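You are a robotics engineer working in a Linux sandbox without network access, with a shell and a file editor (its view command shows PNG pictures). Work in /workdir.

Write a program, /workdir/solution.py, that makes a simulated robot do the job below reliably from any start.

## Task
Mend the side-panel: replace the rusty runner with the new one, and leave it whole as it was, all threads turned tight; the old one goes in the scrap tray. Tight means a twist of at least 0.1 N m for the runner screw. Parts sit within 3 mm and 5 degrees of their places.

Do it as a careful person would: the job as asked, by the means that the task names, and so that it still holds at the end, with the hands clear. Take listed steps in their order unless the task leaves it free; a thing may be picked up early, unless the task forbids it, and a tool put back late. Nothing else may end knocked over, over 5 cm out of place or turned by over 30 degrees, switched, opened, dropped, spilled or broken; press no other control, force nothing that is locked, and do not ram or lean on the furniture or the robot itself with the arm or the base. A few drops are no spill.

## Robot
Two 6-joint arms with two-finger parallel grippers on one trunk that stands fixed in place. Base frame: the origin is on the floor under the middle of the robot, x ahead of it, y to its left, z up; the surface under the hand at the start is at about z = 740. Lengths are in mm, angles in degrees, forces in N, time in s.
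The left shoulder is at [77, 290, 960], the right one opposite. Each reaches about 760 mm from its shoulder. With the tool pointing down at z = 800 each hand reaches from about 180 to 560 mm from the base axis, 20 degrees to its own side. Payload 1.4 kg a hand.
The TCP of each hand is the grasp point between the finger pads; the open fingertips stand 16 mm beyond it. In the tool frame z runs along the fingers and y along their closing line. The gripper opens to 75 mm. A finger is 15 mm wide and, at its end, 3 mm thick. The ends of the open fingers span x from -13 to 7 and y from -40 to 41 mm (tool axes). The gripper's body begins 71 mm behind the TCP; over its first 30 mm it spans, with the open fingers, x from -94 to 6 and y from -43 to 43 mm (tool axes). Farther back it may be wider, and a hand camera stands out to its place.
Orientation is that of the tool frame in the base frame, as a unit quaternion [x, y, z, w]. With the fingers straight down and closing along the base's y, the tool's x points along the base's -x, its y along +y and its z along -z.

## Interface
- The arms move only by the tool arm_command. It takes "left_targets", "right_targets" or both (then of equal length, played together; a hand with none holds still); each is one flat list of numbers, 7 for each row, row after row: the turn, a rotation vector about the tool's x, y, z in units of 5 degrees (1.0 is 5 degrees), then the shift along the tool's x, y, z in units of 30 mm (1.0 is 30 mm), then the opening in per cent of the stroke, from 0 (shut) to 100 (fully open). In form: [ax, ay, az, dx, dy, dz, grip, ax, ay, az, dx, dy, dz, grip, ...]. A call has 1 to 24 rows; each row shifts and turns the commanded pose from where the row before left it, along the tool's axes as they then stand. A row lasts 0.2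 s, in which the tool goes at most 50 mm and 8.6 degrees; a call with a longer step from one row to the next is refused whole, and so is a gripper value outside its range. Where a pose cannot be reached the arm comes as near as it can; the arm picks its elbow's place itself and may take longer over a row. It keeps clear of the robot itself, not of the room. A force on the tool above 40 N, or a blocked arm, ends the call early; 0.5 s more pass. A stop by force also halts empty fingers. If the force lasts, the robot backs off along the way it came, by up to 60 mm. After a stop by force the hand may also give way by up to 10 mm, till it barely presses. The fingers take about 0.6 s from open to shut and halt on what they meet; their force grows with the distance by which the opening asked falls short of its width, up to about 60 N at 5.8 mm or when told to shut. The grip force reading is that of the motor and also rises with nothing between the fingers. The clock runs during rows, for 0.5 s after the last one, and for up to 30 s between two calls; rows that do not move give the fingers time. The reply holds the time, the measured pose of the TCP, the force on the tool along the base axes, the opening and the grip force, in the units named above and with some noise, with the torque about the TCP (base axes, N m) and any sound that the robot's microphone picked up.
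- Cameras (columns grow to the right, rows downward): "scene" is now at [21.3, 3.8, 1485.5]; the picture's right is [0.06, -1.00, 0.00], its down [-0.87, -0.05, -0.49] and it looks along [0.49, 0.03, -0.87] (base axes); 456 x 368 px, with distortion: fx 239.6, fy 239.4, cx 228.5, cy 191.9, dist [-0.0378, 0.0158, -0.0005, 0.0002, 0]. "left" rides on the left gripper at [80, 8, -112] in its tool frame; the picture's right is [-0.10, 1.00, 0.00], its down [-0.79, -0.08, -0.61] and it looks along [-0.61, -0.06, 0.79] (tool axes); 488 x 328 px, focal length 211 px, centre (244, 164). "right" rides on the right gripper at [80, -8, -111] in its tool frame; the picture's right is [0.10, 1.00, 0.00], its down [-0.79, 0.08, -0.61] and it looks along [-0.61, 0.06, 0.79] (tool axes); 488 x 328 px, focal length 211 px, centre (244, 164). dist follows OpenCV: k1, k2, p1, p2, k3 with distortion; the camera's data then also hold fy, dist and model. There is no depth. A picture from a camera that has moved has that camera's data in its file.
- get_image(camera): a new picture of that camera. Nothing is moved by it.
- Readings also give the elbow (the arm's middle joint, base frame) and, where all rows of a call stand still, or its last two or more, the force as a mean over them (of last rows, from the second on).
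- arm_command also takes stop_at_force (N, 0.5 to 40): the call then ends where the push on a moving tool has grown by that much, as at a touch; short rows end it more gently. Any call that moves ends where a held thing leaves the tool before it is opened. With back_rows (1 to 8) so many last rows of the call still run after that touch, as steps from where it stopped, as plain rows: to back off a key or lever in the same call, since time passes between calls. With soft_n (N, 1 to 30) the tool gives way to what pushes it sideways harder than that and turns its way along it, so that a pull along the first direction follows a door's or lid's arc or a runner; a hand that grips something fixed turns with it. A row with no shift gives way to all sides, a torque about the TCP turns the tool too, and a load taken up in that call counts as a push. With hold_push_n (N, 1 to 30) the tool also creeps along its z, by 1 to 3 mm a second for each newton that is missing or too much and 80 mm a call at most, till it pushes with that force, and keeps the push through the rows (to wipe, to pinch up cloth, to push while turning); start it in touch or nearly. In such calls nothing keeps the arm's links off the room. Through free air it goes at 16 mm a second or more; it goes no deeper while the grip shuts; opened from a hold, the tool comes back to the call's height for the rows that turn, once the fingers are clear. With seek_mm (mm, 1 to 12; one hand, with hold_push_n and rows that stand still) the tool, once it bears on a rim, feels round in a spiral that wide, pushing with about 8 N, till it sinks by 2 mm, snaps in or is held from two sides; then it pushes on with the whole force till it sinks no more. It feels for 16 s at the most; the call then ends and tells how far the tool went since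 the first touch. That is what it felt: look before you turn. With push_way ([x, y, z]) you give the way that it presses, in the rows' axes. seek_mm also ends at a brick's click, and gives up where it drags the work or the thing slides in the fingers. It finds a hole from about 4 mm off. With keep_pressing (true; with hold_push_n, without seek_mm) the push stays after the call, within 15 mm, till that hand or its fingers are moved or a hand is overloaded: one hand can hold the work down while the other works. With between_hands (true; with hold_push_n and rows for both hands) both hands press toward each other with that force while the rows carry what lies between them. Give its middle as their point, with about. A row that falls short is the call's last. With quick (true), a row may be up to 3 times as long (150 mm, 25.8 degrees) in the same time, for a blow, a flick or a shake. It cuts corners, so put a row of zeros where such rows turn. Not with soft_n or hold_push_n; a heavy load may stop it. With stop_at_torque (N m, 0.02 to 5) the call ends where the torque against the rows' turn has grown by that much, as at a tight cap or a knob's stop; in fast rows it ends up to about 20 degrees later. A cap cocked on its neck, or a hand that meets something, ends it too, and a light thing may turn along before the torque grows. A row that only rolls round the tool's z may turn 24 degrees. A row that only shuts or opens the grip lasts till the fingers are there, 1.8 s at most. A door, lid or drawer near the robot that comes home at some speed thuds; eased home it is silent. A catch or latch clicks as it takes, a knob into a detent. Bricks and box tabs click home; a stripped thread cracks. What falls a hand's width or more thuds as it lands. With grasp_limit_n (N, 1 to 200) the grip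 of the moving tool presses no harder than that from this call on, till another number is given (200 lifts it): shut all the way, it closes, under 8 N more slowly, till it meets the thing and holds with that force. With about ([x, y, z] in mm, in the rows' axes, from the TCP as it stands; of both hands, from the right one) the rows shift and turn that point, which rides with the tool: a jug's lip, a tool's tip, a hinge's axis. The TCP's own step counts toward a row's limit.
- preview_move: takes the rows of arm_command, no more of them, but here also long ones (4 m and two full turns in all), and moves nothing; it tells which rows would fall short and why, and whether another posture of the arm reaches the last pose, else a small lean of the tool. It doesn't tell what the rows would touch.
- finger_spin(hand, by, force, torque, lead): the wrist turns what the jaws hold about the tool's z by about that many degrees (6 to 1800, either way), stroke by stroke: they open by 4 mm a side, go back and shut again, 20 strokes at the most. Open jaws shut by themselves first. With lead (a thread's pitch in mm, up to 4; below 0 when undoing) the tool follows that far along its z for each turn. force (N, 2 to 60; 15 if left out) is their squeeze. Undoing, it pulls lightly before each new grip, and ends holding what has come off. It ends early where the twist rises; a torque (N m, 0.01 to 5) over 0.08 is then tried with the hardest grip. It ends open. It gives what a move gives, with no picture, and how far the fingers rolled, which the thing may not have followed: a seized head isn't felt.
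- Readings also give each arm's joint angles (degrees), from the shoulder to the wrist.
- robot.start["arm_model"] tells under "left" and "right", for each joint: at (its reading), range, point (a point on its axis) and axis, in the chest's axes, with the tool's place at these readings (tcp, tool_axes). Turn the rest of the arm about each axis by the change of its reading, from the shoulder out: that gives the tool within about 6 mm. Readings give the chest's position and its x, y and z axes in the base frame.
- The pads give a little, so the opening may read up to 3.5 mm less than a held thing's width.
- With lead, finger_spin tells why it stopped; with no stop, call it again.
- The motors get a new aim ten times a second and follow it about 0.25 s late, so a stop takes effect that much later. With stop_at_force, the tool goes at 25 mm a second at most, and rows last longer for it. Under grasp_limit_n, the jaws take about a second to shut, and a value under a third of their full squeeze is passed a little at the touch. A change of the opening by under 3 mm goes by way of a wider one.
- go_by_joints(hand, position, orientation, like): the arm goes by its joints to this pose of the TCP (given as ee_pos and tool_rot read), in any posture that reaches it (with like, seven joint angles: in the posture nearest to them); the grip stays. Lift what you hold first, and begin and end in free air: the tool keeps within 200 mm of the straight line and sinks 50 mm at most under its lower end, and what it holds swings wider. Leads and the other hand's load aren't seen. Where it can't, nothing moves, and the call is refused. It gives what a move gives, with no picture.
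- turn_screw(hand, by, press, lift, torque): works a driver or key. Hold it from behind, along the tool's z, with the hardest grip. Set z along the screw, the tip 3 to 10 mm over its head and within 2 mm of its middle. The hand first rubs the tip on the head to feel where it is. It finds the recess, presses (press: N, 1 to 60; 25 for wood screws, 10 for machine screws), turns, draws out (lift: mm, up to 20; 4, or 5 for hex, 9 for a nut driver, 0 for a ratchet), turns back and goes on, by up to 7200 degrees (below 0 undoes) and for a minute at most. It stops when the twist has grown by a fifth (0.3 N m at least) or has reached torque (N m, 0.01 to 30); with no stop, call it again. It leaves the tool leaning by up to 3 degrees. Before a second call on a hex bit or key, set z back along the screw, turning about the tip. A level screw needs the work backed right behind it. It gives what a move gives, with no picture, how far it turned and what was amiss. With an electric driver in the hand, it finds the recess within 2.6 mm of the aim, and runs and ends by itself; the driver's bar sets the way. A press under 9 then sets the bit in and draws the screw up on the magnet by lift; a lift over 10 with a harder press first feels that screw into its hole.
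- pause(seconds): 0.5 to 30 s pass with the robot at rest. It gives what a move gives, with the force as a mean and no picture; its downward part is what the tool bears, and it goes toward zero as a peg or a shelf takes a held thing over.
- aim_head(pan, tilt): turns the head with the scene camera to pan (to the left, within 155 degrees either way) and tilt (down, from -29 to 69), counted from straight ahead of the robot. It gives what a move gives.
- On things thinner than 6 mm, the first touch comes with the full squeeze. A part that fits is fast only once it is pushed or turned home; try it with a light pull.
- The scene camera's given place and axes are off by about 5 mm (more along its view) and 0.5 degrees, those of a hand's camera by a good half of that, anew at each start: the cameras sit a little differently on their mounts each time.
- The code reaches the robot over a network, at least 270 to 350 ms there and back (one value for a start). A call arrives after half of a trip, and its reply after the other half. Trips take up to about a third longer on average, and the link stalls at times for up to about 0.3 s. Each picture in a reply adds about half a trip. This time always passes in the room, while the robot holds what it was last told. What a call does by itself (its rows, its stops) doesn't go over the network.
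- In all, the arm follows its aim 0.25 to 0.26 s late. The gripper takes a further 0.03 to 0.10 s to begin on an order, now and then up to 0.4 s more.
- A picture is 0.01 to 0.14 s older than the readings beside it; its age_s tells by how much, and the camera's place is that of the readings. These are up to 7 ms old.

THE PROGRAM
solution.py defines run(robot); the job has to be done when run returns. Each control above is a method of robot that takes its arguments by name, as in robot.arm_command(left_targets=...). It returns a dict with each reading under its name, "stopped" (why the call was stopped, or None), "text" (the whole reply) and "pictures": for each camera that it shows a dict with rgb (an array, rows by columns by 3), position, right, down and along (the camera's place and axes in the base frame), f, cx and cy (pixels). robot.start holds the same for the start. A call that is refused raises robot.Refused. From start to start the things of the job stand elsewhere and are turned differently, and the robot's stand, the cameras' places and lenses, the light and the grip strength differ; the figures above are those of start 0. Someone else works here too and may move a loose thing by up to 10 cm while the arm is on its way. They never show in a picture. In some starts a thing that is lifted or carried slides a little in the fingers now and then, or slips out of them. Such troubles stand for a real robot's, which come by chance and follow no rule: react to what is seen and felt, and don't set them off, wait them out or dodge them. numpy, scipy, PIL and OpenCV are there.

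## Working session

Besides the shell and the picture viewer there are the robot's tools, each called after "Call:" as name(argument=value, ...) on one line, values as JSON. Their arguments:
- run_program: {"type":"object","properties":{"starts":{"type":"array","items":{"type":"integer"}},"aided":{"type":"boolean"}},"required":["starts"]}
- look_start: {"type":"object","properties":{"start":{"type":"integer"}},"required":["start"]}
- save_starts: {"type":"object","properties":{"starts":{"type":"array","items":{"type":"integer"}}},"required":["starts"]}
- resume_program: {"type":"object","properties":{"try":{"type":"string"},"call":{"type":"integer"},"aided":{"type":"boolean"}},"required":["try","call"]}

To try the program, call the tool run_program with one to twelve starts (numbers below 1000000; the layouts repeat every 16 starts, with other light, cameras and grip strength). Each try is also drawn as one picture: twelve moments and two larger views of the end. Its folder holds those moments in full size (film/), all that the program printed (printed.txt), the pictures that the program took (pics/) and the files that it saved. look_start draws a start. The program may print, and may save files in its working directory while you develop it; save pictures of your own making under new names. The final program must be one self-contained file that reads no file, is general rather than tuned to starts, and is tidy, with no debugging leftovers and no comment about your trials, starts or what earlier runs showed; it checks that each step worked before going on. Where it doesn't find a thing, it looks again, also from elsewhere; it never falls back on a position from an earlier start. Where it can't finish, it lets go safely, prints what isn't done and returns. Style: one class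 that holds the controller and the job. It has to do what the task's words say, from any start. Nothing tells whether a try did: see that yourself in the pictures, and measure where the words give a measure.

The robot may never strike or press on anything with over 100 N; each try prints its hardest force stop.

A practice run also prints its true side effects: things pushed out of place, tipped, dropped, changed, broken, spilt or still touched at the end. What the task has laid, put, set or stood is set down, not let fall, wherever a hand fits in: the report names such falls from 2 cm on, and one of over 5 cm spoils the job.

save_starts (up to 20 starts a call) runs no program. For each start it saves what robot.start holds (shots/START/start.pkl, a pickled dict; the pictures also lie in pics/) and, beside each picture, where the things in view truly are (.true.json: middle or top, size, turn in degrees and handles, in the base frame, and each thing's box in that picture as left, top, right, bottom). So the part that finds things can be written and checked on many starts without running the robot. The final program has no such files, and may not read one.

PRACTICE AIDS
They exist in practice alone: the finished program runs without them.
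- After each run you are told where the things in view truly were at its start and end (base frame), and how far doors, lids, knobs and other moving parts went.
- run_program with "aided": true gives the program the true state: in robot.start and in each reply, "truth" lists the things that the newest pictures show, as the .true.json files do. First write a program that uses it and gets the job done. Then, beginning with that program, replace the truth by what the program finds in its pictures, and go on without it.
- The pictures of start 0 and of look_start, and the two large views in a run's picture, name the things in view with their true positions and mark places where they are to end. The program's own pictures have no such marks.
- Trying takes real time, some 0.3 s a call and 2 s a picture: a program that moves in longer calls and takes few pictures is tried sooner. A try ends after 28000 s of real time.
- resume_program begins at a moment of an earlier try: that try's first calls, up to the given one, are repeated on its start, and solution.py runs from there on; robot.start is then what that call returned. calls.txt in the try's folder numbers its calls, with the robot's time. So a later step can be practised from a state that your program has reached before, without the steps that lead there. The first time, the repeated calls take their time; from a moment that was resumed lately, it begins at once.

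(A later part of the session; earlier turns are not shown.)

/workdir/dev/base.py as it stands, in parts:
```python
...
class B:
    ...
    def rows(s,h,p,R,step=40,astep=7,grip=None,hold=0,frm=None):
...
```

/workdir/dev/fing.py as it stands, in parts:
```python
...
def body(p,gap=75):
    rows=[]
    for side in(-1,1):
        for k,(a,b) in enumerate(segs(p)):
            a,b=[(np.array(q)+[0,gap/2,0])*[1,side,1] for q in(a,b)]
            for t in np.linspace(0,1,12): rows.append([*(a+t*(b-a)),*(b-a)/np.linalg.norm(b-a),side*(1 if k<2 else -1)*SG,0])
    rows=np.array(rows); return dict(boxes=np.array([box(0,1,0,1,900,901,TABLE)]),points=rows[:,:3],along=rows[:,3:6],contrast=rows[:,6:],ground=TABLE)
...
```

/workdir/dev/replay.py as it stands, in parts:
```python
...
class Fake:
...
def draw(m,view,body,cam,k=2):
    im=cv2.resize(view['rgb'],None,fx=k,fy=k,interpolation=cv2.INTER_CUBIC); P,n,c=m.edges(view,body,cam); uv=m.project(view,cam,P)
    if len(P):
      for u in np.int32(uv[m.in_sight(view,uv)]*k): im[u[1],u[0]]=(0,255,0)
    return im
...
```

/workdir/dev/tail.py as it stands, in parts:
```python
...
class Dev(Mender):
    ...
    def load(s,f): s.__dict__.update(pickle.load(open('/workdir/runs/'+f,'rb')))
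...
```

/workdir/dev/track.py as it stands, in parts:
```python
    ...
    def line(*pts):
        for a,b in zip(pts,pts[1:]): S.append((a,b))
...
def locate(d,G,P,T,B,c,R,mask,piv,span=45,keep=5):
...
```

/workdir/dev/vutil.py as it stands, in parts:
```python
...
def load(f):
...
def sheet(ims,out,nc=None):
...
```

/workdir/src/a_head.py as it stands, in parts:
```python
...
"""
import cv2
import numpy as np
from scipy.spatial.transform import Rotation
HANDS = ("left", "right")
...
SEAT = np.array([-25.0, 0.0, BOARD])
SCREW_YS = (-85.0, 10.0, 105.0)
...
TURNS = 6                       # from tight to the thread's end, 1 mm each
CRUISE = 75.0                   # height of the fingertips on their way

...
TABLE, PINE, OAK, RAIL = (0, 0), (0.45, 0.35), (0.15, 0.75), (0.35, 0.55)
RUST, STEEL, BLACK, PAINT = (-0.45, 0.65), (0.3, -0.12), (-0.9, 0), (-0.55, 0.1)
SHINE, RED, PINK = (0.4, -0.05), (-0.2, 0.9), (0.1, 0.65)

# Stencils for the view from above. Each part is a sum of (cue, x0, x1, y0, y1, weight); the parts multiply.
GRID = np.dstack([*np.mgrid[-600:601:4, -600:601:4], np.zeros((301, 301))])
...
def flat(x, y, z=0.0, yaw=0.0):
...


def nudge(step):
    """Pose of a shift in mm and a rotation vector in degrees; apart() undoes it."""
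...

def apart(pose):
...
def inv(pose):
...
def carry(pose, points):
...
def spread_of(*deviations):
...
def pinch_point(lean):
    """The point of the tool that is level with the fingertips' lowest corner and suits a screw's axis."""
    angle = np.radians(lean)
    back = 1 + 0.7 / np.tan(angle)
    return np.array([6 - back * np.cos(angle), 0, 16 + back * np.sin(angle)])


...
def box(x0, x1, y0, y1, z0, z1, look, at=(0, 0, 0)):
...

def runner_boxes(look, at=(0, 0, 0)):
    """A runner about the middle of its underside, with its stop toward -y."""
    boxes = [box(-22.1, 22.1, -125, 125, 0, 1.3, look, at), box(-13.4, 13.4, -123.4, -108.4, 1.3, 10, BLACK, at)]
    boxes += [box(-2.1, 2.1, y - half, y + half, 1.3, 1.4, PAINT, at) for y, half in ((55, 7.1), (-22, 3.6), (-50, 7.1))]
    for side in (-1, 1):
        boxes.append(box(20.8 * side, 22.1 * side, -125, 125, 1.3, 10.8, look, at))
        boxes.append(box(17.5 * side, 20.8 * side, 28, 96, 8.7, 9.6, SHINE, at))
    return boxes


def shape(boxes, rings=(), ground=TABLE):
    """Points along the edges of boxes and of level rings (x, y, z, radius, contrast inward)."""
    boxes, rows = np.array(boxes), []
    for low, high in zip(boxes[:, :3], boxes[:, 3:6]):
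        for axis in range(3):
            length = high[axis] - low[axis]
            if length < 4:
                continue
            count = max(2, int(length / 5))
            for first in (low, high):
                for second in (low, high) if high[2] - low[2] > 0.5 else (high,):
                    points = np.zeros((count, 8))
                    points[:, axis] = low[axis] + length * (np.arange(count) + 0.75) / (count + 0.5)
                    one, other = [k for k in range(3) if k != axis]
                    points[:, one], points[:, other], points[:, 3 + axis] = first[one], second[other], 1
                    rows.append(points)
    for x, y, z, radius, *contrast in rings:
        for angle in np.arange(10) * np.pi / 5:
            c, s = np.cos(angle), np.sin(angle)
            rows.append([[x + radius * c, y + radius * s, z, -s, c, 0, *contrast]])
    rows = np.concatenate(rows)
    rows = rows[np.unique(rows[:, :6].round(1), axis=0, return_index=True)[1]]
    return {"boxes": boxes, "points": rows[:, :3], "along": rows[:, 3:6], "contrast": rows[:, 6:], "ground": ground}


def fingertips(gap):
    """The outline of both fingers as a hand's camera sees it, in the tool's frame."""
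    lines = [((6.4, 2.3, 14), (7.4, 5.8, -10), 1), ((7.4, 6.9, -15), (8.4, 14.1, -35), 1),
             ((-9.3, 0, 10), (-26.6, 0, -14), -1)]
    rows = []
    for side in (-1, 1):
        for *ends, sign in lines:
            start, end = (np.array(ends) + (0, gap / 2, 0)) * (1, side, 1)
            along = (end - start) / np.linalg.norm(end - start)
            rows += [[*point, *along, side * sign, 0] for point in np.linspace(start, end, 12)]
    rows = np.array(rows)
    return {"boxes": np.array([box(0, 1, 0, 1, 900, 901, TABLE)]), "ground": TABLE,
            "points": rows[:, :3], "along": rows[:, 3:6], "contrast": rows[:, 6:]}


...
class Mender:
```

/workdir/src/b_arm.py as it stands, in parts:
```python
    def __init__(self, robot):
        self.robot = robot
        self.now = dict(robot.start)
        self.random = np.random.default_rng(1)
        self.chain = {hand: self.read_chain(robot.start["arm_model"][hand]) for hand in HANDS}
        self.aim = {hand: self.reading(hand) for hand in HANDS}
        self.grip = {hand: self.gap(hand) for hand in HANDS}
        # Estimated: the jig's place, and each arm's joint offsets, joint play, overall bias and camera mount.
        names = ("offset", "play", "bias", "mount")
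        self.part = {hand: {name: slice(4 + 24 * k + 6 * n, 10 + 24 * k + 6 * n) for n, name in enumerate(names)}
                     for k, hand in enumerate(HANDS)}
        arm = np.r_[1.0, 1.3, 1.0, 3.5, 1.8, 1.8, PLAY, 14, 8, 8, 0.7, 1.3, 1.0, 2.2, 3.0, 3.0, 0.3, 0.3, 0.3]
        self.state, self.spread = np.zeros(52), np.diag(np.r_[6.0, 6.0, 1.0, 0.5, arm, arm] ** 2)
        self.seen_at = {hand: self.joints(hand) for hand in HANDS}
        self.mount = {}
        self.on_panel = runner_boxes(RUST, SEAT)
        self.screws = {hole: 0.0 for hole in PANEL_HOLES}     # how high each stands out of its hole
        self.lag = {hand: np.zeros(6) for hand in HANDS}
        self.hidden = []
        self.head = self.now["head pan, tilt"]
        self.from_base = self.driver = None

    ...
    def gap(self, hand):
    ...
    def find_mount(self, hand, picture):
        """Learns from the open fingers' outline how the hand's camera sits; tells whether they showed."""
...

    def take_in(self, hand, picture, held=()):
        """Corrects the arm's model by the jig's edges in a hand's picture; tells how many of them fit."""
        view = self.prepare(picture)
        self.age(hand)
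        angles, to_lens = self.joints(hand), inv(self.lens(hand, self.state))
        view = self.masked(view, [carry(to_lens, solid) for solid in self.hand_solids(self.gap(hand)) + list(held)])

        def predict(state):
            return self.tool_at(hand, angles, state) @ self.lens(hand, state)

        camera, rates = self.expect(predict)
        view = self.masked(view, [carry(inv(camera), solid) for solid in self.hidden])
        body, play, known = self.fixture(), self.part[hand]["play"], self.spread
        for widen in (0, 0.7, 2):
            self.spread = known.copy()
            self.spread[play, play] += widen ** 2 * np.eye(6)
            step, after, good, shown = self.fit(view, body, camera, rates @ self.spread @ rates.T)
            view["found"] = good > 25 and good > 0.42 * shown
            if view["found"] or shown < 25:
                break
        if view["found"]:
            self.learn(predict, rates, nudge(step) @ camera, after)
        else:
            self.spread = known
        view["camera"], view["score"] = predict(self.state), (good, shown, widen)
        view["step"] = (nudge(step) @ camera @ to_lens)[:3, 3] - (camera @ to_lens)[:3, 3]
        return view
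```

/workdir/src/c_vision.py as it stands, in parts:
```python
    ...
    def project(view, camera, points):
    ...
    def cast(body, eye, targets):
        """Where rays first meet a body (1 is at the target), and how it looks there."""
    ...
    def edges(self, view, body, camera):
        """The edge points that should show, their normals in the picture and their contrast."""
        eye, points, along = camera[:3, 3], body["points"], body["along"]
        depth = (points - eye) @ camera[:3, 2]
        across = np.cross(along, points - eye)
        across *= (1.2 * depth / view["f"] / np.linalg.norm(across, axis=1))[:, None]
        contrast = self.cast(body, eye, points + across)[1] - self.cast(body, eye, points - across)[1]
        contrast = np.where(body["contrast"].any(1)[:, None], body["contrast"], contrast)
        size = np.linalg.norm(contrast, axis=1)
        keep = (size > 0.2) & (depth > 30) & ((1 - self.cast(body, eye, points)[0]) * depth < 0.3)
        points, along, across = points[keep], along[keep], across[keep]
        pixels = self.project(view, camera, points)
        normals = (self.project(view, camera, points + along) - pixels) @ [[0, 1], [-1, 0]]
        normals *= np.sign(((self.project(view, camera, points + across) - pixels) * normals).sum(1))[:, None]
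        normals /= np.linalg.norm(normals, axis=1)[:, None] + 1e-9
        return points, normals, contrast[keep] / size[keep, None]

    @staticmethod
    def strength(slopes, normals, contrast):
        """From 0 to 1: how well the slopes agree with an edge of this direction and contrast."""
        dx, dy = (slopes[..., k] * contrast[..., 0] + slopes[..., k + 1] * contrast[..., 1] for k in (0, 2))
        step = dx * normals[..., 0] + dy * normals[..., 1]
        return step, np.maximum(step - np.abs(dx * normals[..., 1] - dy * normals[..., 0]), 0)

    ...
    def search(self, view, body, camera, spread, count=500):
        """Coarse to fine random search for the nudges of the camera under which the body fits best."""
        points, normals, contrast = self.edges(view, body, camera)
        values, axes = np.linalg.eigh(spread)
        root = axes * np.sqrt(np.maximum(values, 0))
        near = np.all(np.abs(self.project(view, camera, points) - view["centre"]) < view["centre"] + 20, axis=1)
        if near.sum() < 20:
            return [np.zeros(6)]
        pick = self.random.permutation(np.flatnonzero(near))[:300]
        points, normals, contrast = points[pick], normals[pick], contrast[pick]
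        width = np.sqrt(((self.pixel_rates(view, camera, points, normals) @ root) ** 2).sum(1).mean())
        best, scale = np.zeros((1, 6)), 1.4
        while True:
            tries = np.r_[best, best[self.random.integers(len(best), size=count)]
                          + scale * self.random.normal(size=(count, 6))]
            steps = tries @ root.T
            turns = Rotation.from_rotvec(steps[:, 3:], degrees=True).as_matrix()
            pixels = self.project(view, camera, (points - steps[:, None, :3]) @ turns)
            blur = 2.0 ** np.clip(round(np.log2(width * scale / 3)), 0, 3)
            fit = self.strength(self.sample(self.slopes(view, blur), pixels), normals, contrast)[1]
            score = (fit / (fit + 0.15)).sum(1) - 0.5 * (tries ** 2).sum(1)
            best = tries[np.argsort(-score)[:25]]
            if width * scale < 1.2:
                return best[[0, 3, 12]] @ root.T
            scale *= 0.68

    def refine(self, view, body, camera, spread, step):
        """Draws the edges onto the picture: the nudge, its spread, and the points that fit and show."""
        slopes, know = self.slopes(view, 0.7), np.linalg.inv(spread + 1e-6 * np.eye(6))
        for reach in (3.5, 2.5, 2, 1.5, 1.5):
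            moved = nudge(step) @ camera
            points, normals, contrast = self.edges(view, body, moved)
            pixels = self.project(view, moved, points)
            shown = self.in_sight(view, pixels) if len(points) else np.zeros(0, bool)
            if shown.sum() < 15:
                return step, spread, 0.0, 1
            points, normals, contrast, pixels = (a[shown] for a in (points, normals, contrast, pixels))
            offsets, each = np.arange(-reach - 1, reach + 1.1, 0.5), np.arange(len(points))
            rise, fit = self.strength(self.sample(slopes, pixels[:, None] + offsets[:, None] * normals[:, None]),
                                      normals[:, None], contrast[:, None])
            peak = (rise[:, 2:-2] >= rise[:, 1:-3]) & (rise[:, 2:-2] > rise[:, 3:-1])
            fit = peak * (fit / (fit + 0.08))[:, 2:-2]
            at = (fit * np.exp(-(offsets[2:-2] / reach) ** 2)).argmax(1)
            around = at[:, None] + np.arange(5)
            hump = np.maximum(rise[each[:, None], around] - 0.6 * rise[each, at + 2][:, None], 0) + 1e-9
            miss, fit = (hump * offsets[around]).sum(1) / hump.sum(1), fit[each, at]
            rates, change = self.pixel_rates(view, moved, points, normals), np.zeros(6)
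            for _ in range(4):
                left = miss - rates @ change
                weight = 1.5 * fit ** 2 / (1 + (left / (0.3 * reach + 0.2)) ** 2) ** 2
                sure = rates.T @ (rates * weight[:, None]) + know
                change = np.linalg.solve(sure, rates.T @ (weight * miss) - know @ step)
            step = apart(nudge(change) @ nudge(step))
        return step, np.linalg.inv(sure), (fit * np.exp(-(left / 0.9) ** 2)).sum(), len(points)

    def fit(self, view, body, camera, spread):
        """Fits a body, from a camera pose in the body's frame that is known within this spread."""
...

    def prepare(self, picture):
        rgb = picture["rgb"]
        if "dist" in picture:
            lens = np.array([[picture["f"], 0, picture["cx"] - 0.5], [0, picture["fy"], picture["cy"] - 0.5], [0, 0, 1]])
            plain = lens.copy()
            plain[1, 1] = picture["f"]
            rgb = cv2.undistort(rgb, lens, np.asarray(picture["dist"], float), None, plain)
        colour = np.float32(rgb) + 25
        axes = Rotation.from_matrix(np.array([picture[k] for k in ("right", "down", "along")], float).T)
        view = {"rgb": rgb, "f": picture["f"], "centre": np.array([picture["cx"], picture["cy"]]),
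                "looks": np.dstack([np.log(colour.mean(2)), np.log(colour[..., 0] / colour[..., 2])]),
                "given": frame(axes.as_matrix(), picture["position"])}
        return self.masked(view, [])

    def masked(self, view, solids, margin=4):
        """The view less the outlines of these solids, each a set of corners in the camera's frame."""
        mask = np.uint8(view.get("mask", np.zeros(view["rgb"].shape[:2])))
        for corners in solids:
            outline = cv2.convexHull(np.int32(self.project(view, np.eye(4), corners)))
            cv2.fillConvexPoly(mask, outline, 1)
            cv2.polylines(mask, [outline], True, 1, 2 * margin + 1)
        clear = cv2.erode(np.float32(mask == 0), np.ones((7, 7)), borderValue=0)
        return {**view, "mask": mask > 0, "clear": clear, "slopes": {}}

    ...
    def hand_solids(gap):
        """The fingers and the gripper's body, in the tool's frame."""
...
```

View /workdir/view/a.png

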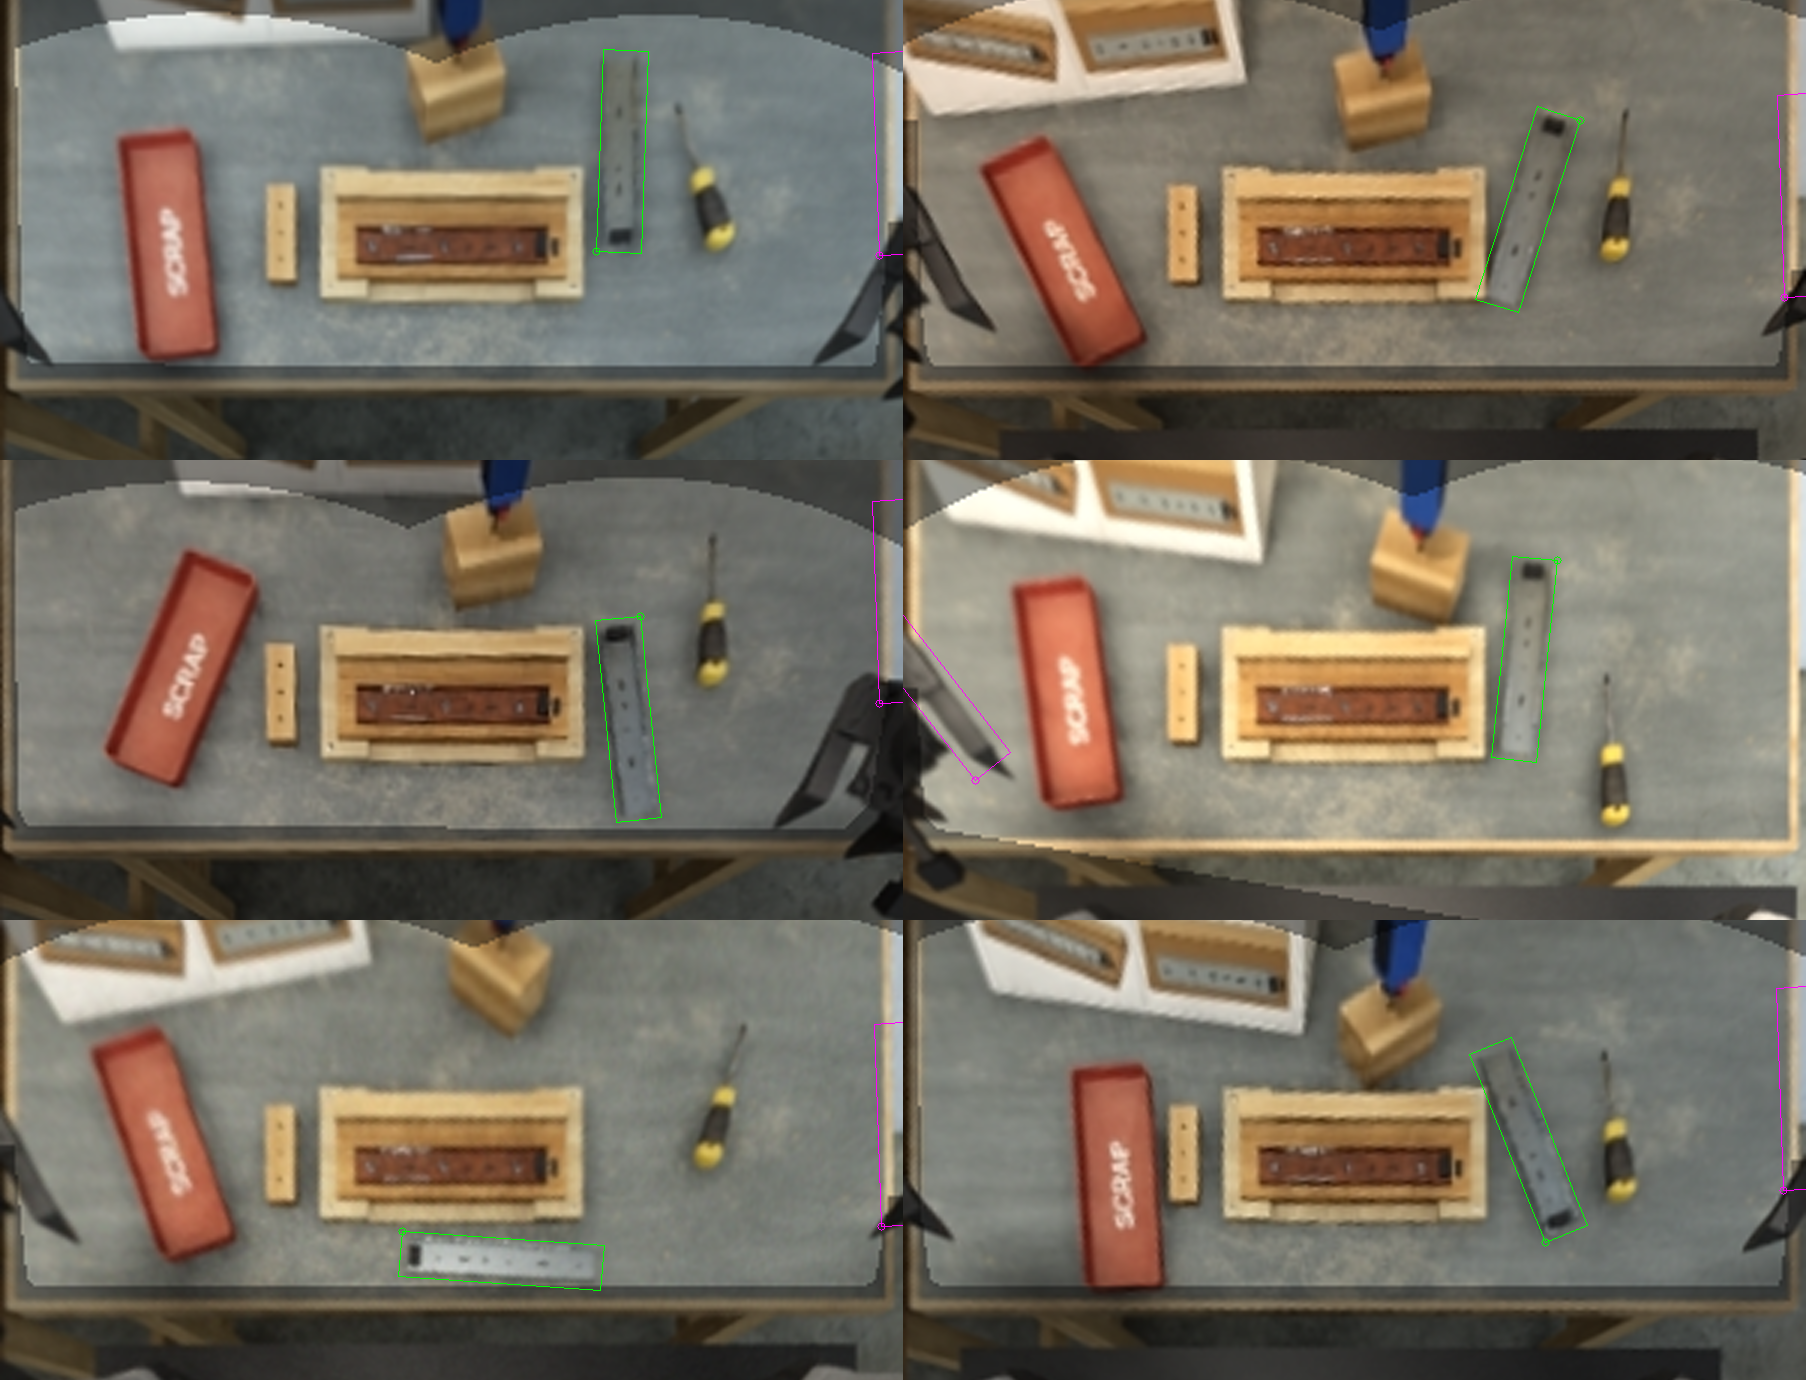

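```bash
cd /workdir; python3 - <<'E'
p='/workdir/src/a_head.py'; s=open(p).read()
s=s.replace('''SHINE, RED, PINK = (0.4, -0.05), (-0.2, 0.9), (0.1, 0.65)
''','''SHINE, RED, PINK = (0.4, -0.05), (-0.2, 0.9), (0.1, 0.65)
MIRROR = (np.nan, -0.1)         # bare steel may show any brightness
''')
s=s.replace('''CRUISE = 75.0 ''','''CORNER = np.array([6.0, 0, 16])  # the fingertips' lowest corner, in the tool's frame
HAND_BALLS = np.array([(-60, 0, -85, 60), (80, 0, -112, 35), (-43, 0, -180, 55), (0, 0, -10, 45)])
CRUISE = 75.0 ''')
s=s.replace("return np.array([6 - back * np.cos(angle), 0, 16 + back * np.sin(angle)])","return CORNER + back * np.array([-np.cos(angle), 0, np.sin(angle)])")
a=s.index('def runner_boxes'); b=s.index('def shape(')
s=s[:a]+'''def runner_boxes(look, under, at=(0, 0, 0)):
    """A runner about the middle of its underside, with its stop toward -y; its slots show what is under it."""
    boxes = [box(-22.1, 22.1, -125, 125, 0, 1.3, look, at), box(-13.4, 13.4, -123.4, -108.4, 1.3, 10, BLACK, at)]
    boxes += [box(-2.1, 2.1, y - half, y + half, 1.3, 1.4, under, at) for y, half in ((55, 7.1), (-22, 3.6), (-50, 7.1))]
    for side in (-1, 1):
        boxes.append(box(20.8 * side, 22.1 * side, -125, 125, 1.3, 10.8, look, at))
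        if look is RUST:
            boxes.append(box(17.5 * side, 20.8 * side, 28, 96, 8.7, 9.6, SHINE, at))
    return boxes


def runner_solids(pose):
    """The corners of a runner in short lengths."""
    return [carry(pose, [(x, y + end, z) for x in (-23, 23) for end in (0, 50) for z in (0, 11)])
            for y in range(-125, 125, 50)]


def tray_boxes():
    boxes = [box(-47, 47, -142, 142, 0, 4, PINK)]
    for side in (-1, 1):
        boxes += [box(47 * side, 50 * side, -145, 145, 0, 28, RED), box(-50, 50, 142 * side, 145 * side, 0, 28, RED)]
    return boxes


'''+s[b:]
s=s.replace('''def shape(boxes, rings=(), ground=TABLE):
    """Points along the edges of boxes and of level rings (x, y, z, radius, contrast inward)."""''','''def shape(boxes, rings=(), ground=TABLE, either=False):
    """Points along the edges of boxes and of level rings (x, y, z, radius, contrast inward).

    With either, an edge may be lighter on either side.
    """''')
s=s.replace('''    return {"boxes": boxes, "points": rows[:, :3], "along": rows[:, 3:6], "contrast": rows[:, 6:], "ground": ground}''','''    return {"boxes": boxes, "points": rows[:, :3], "along": rows[:, 3:6], "contrast": rows[:, 6:],
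            "ground": ground, "either": either}''')
s=s.replace('''"ground": TABLE,
''','''"ground": TABLE, "either": False,
''')
s=s.replace("import cv2\n","from itertools import product\n\nimport cv2\n")
open(p,'w').write(s)

p='/workdir/src/b_arm.py'; s=open(p).read()
s=s.replace("runner_boxes(RUST, SEAT)","runner_boxes(RUST, PAINT, SEAT)")
s=s.replace("def take_in(self, hand, picture, held=()):","def take_in(self, hand, picture):")
s=s.replace('''        view = self.masked(view, [carry(to_lens, solid) for solid in self.hand_solids(self.gap(hand)) + list(held)])
''','''        view = self.masked(view, [carry(to_lens, solid) for solid in self.hand_solids(self.gap(hand))])
''')
s=s.replace('''        view = self.masked(view, [carry(inv(camera), solid) for solid in self.hidden])
''','''        hidden = [carry(inv(camera), solid) for solid in self.hidden]
        if hand in self.held:
            hidden += runner_solids(to_lens @ self.held[hand])
        rest = self.masked(view, hidden)
''').replace("self.fit(view, body, camera, rates @ self.spread @ rates.T)\n            view","self.fit(rest, body, camera, rates @ self.spread @ rates.T)\n            view")
s=s.replace("        self.hidden = []\n","        self.hidden = []                # solids on the jig that the fixture leaves out\n        self.held = {}                  # a carried runner's pose in the tool's frame\n")
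open(p,'w').write(s)

p='/workdir/src/c_vision.py'; s=open(p).read()
s=s.replace('''        contrast = self.cast(body, eye, points + across)[1] - self.cast(body, eye, points - across)[1]
''','''        sides = np.array([self.cast(body, eye, points + across * side)[1] for side in (1, -1)])
        sides = np.nan_to_num(np.where(np.isnan(sides) & (sides[::-1] > -0.8), sides[::-1], sides))
        contrast = sides[0] - sides[1]
''')
s=s.replace("def strength(slopes, normals, contrast):","def strength(slopes, normals, contrast, either):")
s=s.replace('''        return step, np.maximum(''','''        step = np.abs(step) if either else step
        return step, np.maximum(''')
s=s.replace("pixels), normals, contrast)[1]","pixels), normals, contrast, body[\"either\"])[1]")
s=s.replace("normals[:, None], contrast[:, None])","normals[:, None], contrast[:, None], body[\"either\"])")
s=s.replace('''        for corners in solids:
''','''        for corners in solids:
            if corners[:, 2].min() < 10:
                continue
''')
s=s.replace('''    def prepare(''','''    def locate(self, view, body, guess, spread):
        """A body's pose in the jig's frame from a guess at it, or None if it isn't seen there."""
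        camera = inv(guess) @ view["camera"]
        step, _, good, shown = self.fit(view, body, camera, spread)
        self.fit_score = good, shown
        return view["camera"] @ inv(nudge(step) @ camera) if good > max(20, 0.35 * shown) else None

    def prepare(''')
open(p,'w').write(s)
E
cat > dev/find3.py <<'E'
import sys; sys.path.insert(0,'/workdir/dev')
from replay import *
ims=[]; rng=np.random.default_rng(0)
RB=shape(runner_boxes(STEEL,PAINT),either=True); TB=shape(tray_boxes())
for r in sorted(glob.glob('/workdir/runs/015_start*')):
    log=pickle.load(open(r+'/log.pkl','rb')); T={t['name']:t for n,x in log for t in x.get('truth') or [] if 'centre' in t}
    m=Mender(Fake(log[0][1])); p=np.array(T['oak side-panel']['centre'][:2]); m.state[:2]=p; n=0
    for h in HANDS: m.find_mount(h,log[0][1]['pictures'][h])
    for name,x in log:
        m.now.update(x)
        for h,d in (x.get('pictures') or {}).items():
            if h=='scene': continue
            v=m.take_in(h,d); n+=1
            if n<5: continue
            t=T['runner' if n<7 else 'scrap tray']; B=RB if n<7 else TB; P=flat(*(t['centre'][:2]-p),0,t['yaw']+90); out=[]
            for k in range(2):
                G=P@flat(*rng.normal(0,3,2),0,rng.normal(0,2)); Q=m.locate(v,B,G,spread_of(6,6,2.5,.8,.8,3)); out+=['%d/%d'%m.fit_score, None if Q is None else apart(inv(P)@Q).round(1)]
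            m.locate(v,B,P@flat(60,20,0,5),spread_of(6,6,2.5,.8,.8,3)); out+=['false %d/%d'%m.fit_score]
            print(r[-2:],n,v['found'],*out,flush=True)
            if Q is not None: ims.append(draw(m,v,B,inv(Q)@v['camera'],2)[:380,320:650])
sheet(ims[:18],'/workdir/view/a.png',6)
E
python3 dev/find3.py
```

```text
18 5 False 34/101 None 36/102 [-2.2  1.8  2.1  0.1  0.1 -1.1] false 14/121
18 6 True 72/177 [-0.7  1.  -0.4 -0.7 -0.4  0.6] 72/178 [-0.7  0.9 -0.3 -0.7 -0.4  0.6] false 19/133
18 7 True 116/284 [-0.3 -2.4 -0.5  0.8 -0.3 -0.3] 111/278 [-0.4 -1.8 -0.3  0.8 -0.2 -0.4] false 22/232
20 5 True 64/139 [ 0.3  1.9  2.8  0.2 -0.3 -0.3] 64/140 [ 0.4  1.7  2.7  0.2 -0.3 -0.3] false 15/139
20 6 True 100/207 [ 0.1  3.9  3.6 -0.1 -0.2  0.1] 100/207 [ 0.1  3.9  3.6 -0.1 -0.2  0.2] false 20/135
20 7 True 131/304 [-2.9 -8.5 -5.   0.5 -0.6 -0.2] 129/302 [-2.9 -7.8 -4.9  0.3 -0.6 -0.3] false 21/221
22 5 True 84/145 [ 0.1  1.2  1.7  0.5 -0.1  0.1] 83/141 [-0.2 -1.  -2.  -0.2  0.1  0.6] false 20/122
22 6 True 113/176 [ 0.  -1.2 -1.9 -0.2 -0.   0.4] 112/175 [-0.  -1.1 -1.9 -0.2  0.   0.4] false 38/142
22 7 True 133/294 [ 0.1 -6.6 -2.7  1.  -0.2  0. ] 135/296 [ 0.1 -6.9 -2.7  1.1 -0.2  0. ] false 25/232
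23 5 True 86/143 [ 0.2  0.4  1.5  0.3 -0.1 -0.1] 89/147 [ 0.2 -0.   0.9  0.2 -0.1 -0.1] false 58/217
23 6 True 106/186 [-0.2 -1.4 -1.7 -0.5  0.2  0.3] 115/189 [ 0.1  0.5  1.   0.3 -0.1 -0. ] false 48/159
23 7 True 127/310 [ 0.2 -1.6 -0.7  0.5 -0.4 -0.1] 133/316 [ 0.2 -3.7 -1.2  0.9 -0.1 -0.1] false 24/237
24 5 True 46/121 [-1.  -0.6  0.5  0.1 -0.1 -0.3] 46/120 [-1.2 -0.5  0.7  0.1 -0.1 -0.5] false 74/218
24 6 True 100/220 [-0.7  0.5  2.   0.5  0.2 -0.3] 103/216 [-0.4  0.3  1.9  0.4  0.1 -0.6] false 37/187
24 7 True 116/284 [-1.  -0.5 -0.9  0.7 -0.5 -0.4] 117/289 [-0.9 -4.4 -1.8  1.3 -0.1 -0.2] false 24/237
25 5 True 51/101 [-0.2 -0.6  1.9 -0.2  0.  -0.5] 52/101 [-0.2 -0.7  1.9 -0.2  0.  -0.4] false 78/216
25 6 True 109/184 [-0.4  0.4 -0.6 -0.2 -0.5 -0.3] 110/185 [-0.4  0.4 -0.6 -0.2 -0.5 -0.3] false 46/168
25 7 True 127/285 [-0.2 -4.4 -1.6  0.9 -0.2  0.2] 127/285 [-0.2 -4.4 -1.6  0.9 -0.2  0.2] false 23/229
26 5 True 63/124 [1.5 1.1 2.3 0.5 0.1 1.1] 63/124 [1.5 1.  2.3 0.4 0.  1.1] false 42/121
26 6 True 110/209 [ 1.1  1.5  2.   0.1 -0.1  0.3] 111/211 [ 1.1  2.1  2.4 -0.1 -0.1  0.3] false 42/142
26 7 True 124/270 [-0.3 -9.5 -6.   0.2 -0.4  0.2] 121/275 [-0.8 -9.3 -4.   1.  -0.4  0.5] false 23/222
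29 5 True 67/126 [ 0.7 -0.4 -0.5  0.3 -0.   0.1] 68/126 [ 0.7 -0.7 -0.7  0.3  0.   0.1] false 10/121
29 6 True 100/192 [ 0.7 -1.2 -1.3  0.1  0.4  0.3] 100/192 [ 0.6 -1.2 -1.3  0.1  0.3  0.3] false 19/111
29 7 True 126/296 [-0.4 -3.4 -0.1  0.5 -0.7  0.2] 137/304 [-1.9 -7.3 -4.2  0.1 -1.2  0.3] false 14/235
30 5 False 61/118 [-7.8 -2.9 -0.7  0.  -0.3 -0.5] 60/118 [-7.8 -2.9 -0.6 -0.  -0.3 -0.4] false 63/178
30 6 False 80/144 [-8.2 -3.4 -0.4 -0.3 -0.1  0.3] 79/143 [-8.2 -3.3 -0.4 -0.3 -0.1  0.2] false 12/109
30 7 True 123/292 [ 1.1 -6.8 -3.4  0.7 -0.1 -0.3] 116/290 [ 0.4 -1.2  0.   0.7 -0.4 -0.4] false 22/226
31 5 True 65/146 [ 1.4  0.4  0.8  0.5 -0.1 -0.3] 70/158 [ 1.9 -1.2 -1.1  0.3 -0.1 -0.4] false 43/159
31 6 True 91/185 [ 1.   3.2  3.4  0.1 -0.5  0.2] 91/184 [ 1.   3.2  3.3  0.1 -0.5  0.2] false 46/131
31 7 True 134/296 [-0.7 -0.1 -0.5  0.3 -0.3  0.2] 136/302 [-0.4 -5.4 -1.7  1.3 -0.2  0.5] false 24/229
```

View /workdir/view/a.png

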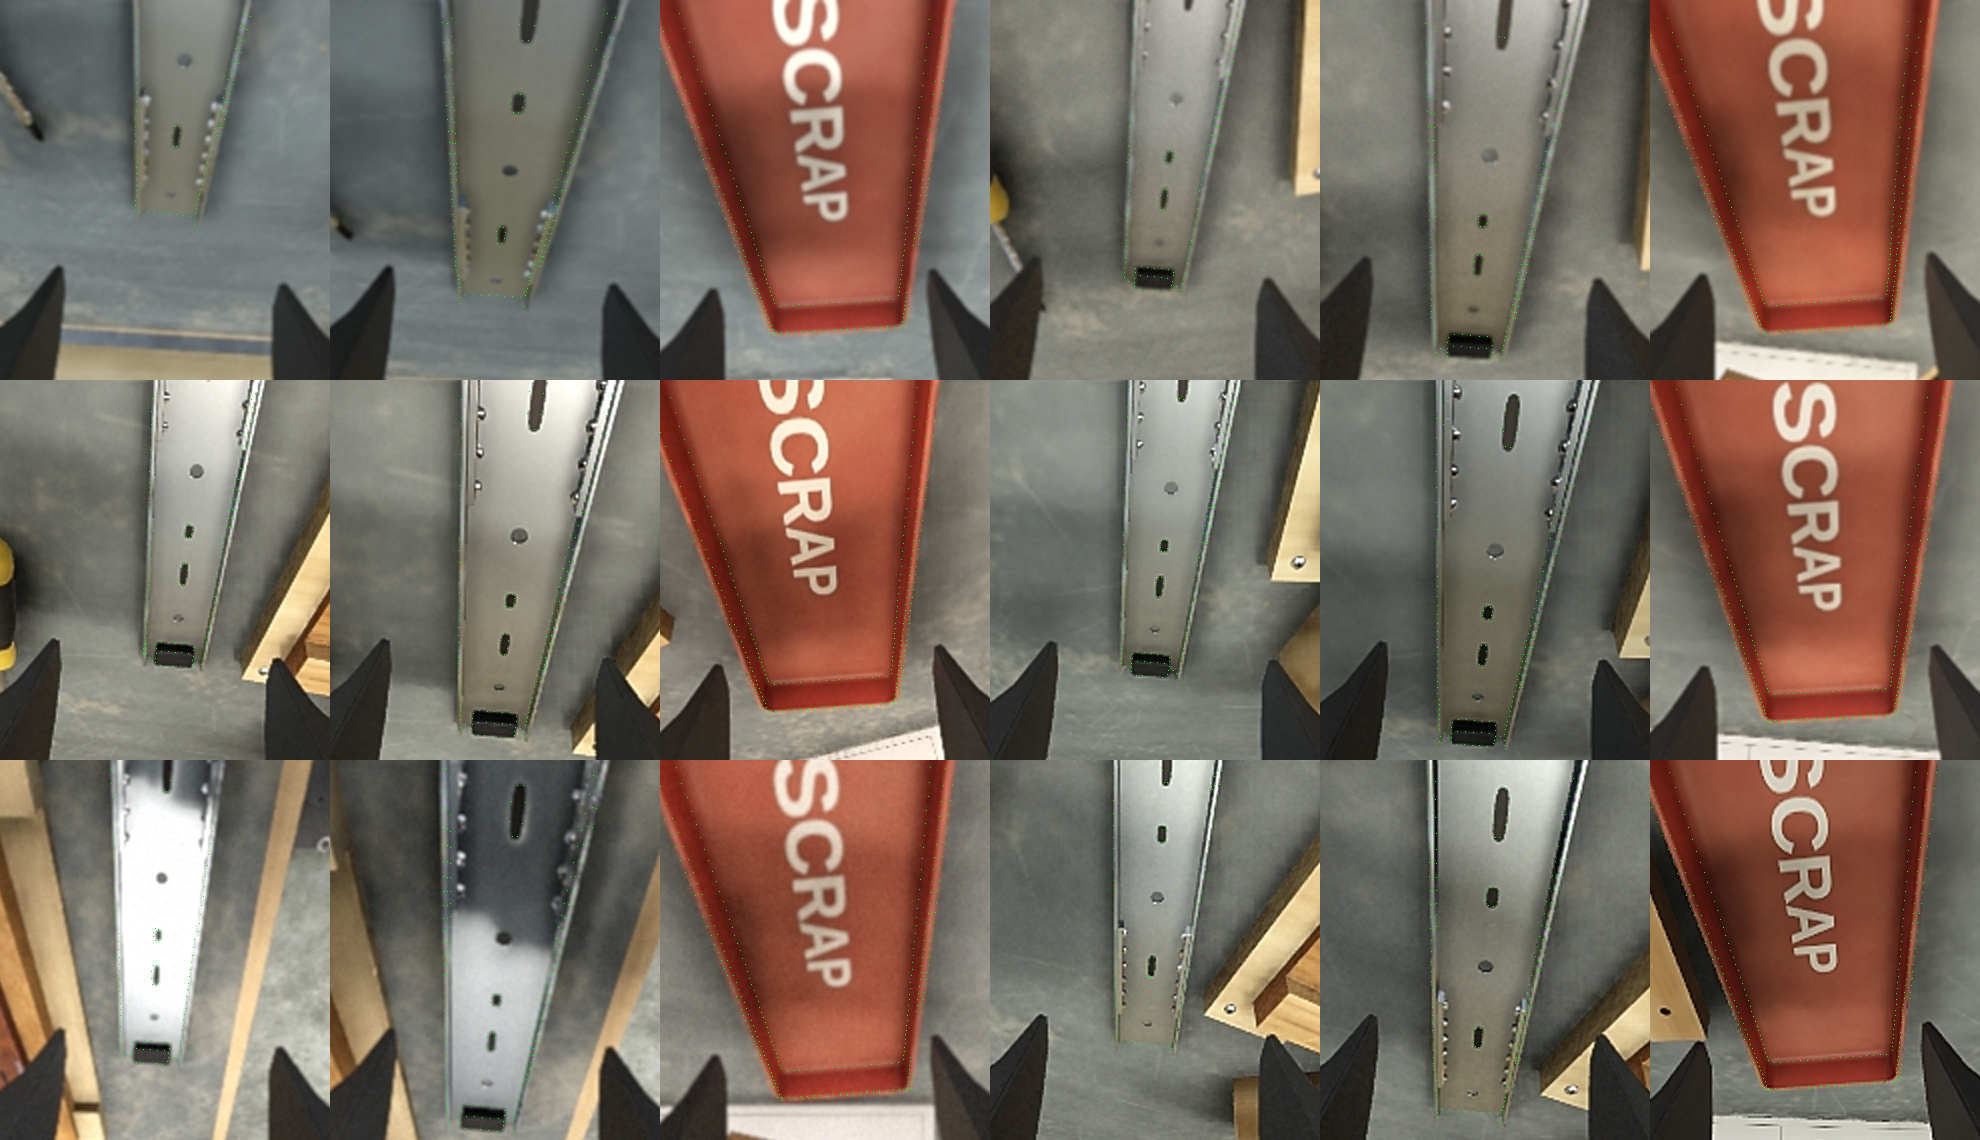

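```bash
cd /workdir; cat > dev/find4.py <<'E'
import sys; sys.path.insert(0,'/workdir/dev')
from replay import *
ims=[]; RB=shape(runner_boxes(STEEL,PAINT),either=True)
for r in ('22','23','25','29'):
    log=pickle.load(open(f'/workdir/runs/015_start{r}/log.pkl','rb')); T={t['name']:t for n,x in log for t in x.get('truth') or [] if 'centre' in t}
    m=Mender(Fake(log[0][1])); p=np.array(T['oak side-panel']['centre'][:2]); m.state[:2]=p; n=0
    for h in HANDS: m.find_mount(h,log[0][1]['pictures'][h])
    for name,x in log:
        m.now.update(x)
        for h,d in (x.get('pictures') or {}).items():
            if h=='scene' or n>5: continue
            v=m.take_in(h,d); n+=1
            if n!=6: continue
            t=T['runner']; P=flat(*(t['centre'][:2]-p),0,t['yaw']+90); Q=m.locate(v,RB,P,spread_of(6,6,.5,.3,.3,3))
            G=np.dstack([*np.mgrid[-30:30:1/7,-135:135:1/7],np.full((420,1890),1.3)]); im=cv2.remap(v['rgb'],*np.float32(m.project(v,inv(Q)@v['camera'],G)-.5).transpose(2,0,1),cv2.INTER_CUBIC)
            for y in range(-130,131,10): cv2.line(im,((y+135)*7,120),((y+135)*7,150 if y%50 else 170),(255,0,0))
            for y,hf in((55,7.1),(-22,3.6),(-50,7.1)): cv2.rectangle(im,(int((y-hf+135)*7),int((30-2.1)*7)),(int((y+hf+135)*7),int(32.1*7)),(0,255,0))
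            for y in SCREW_YS: cv2.circle(im,(int(y+135)*7,210),21,(0,255,0))
            ims.append(im[40:380])
sheet(ims,'/workdir/view/a.png',1)
E
python3 dev/find4.py
```

```text
(no output)
```

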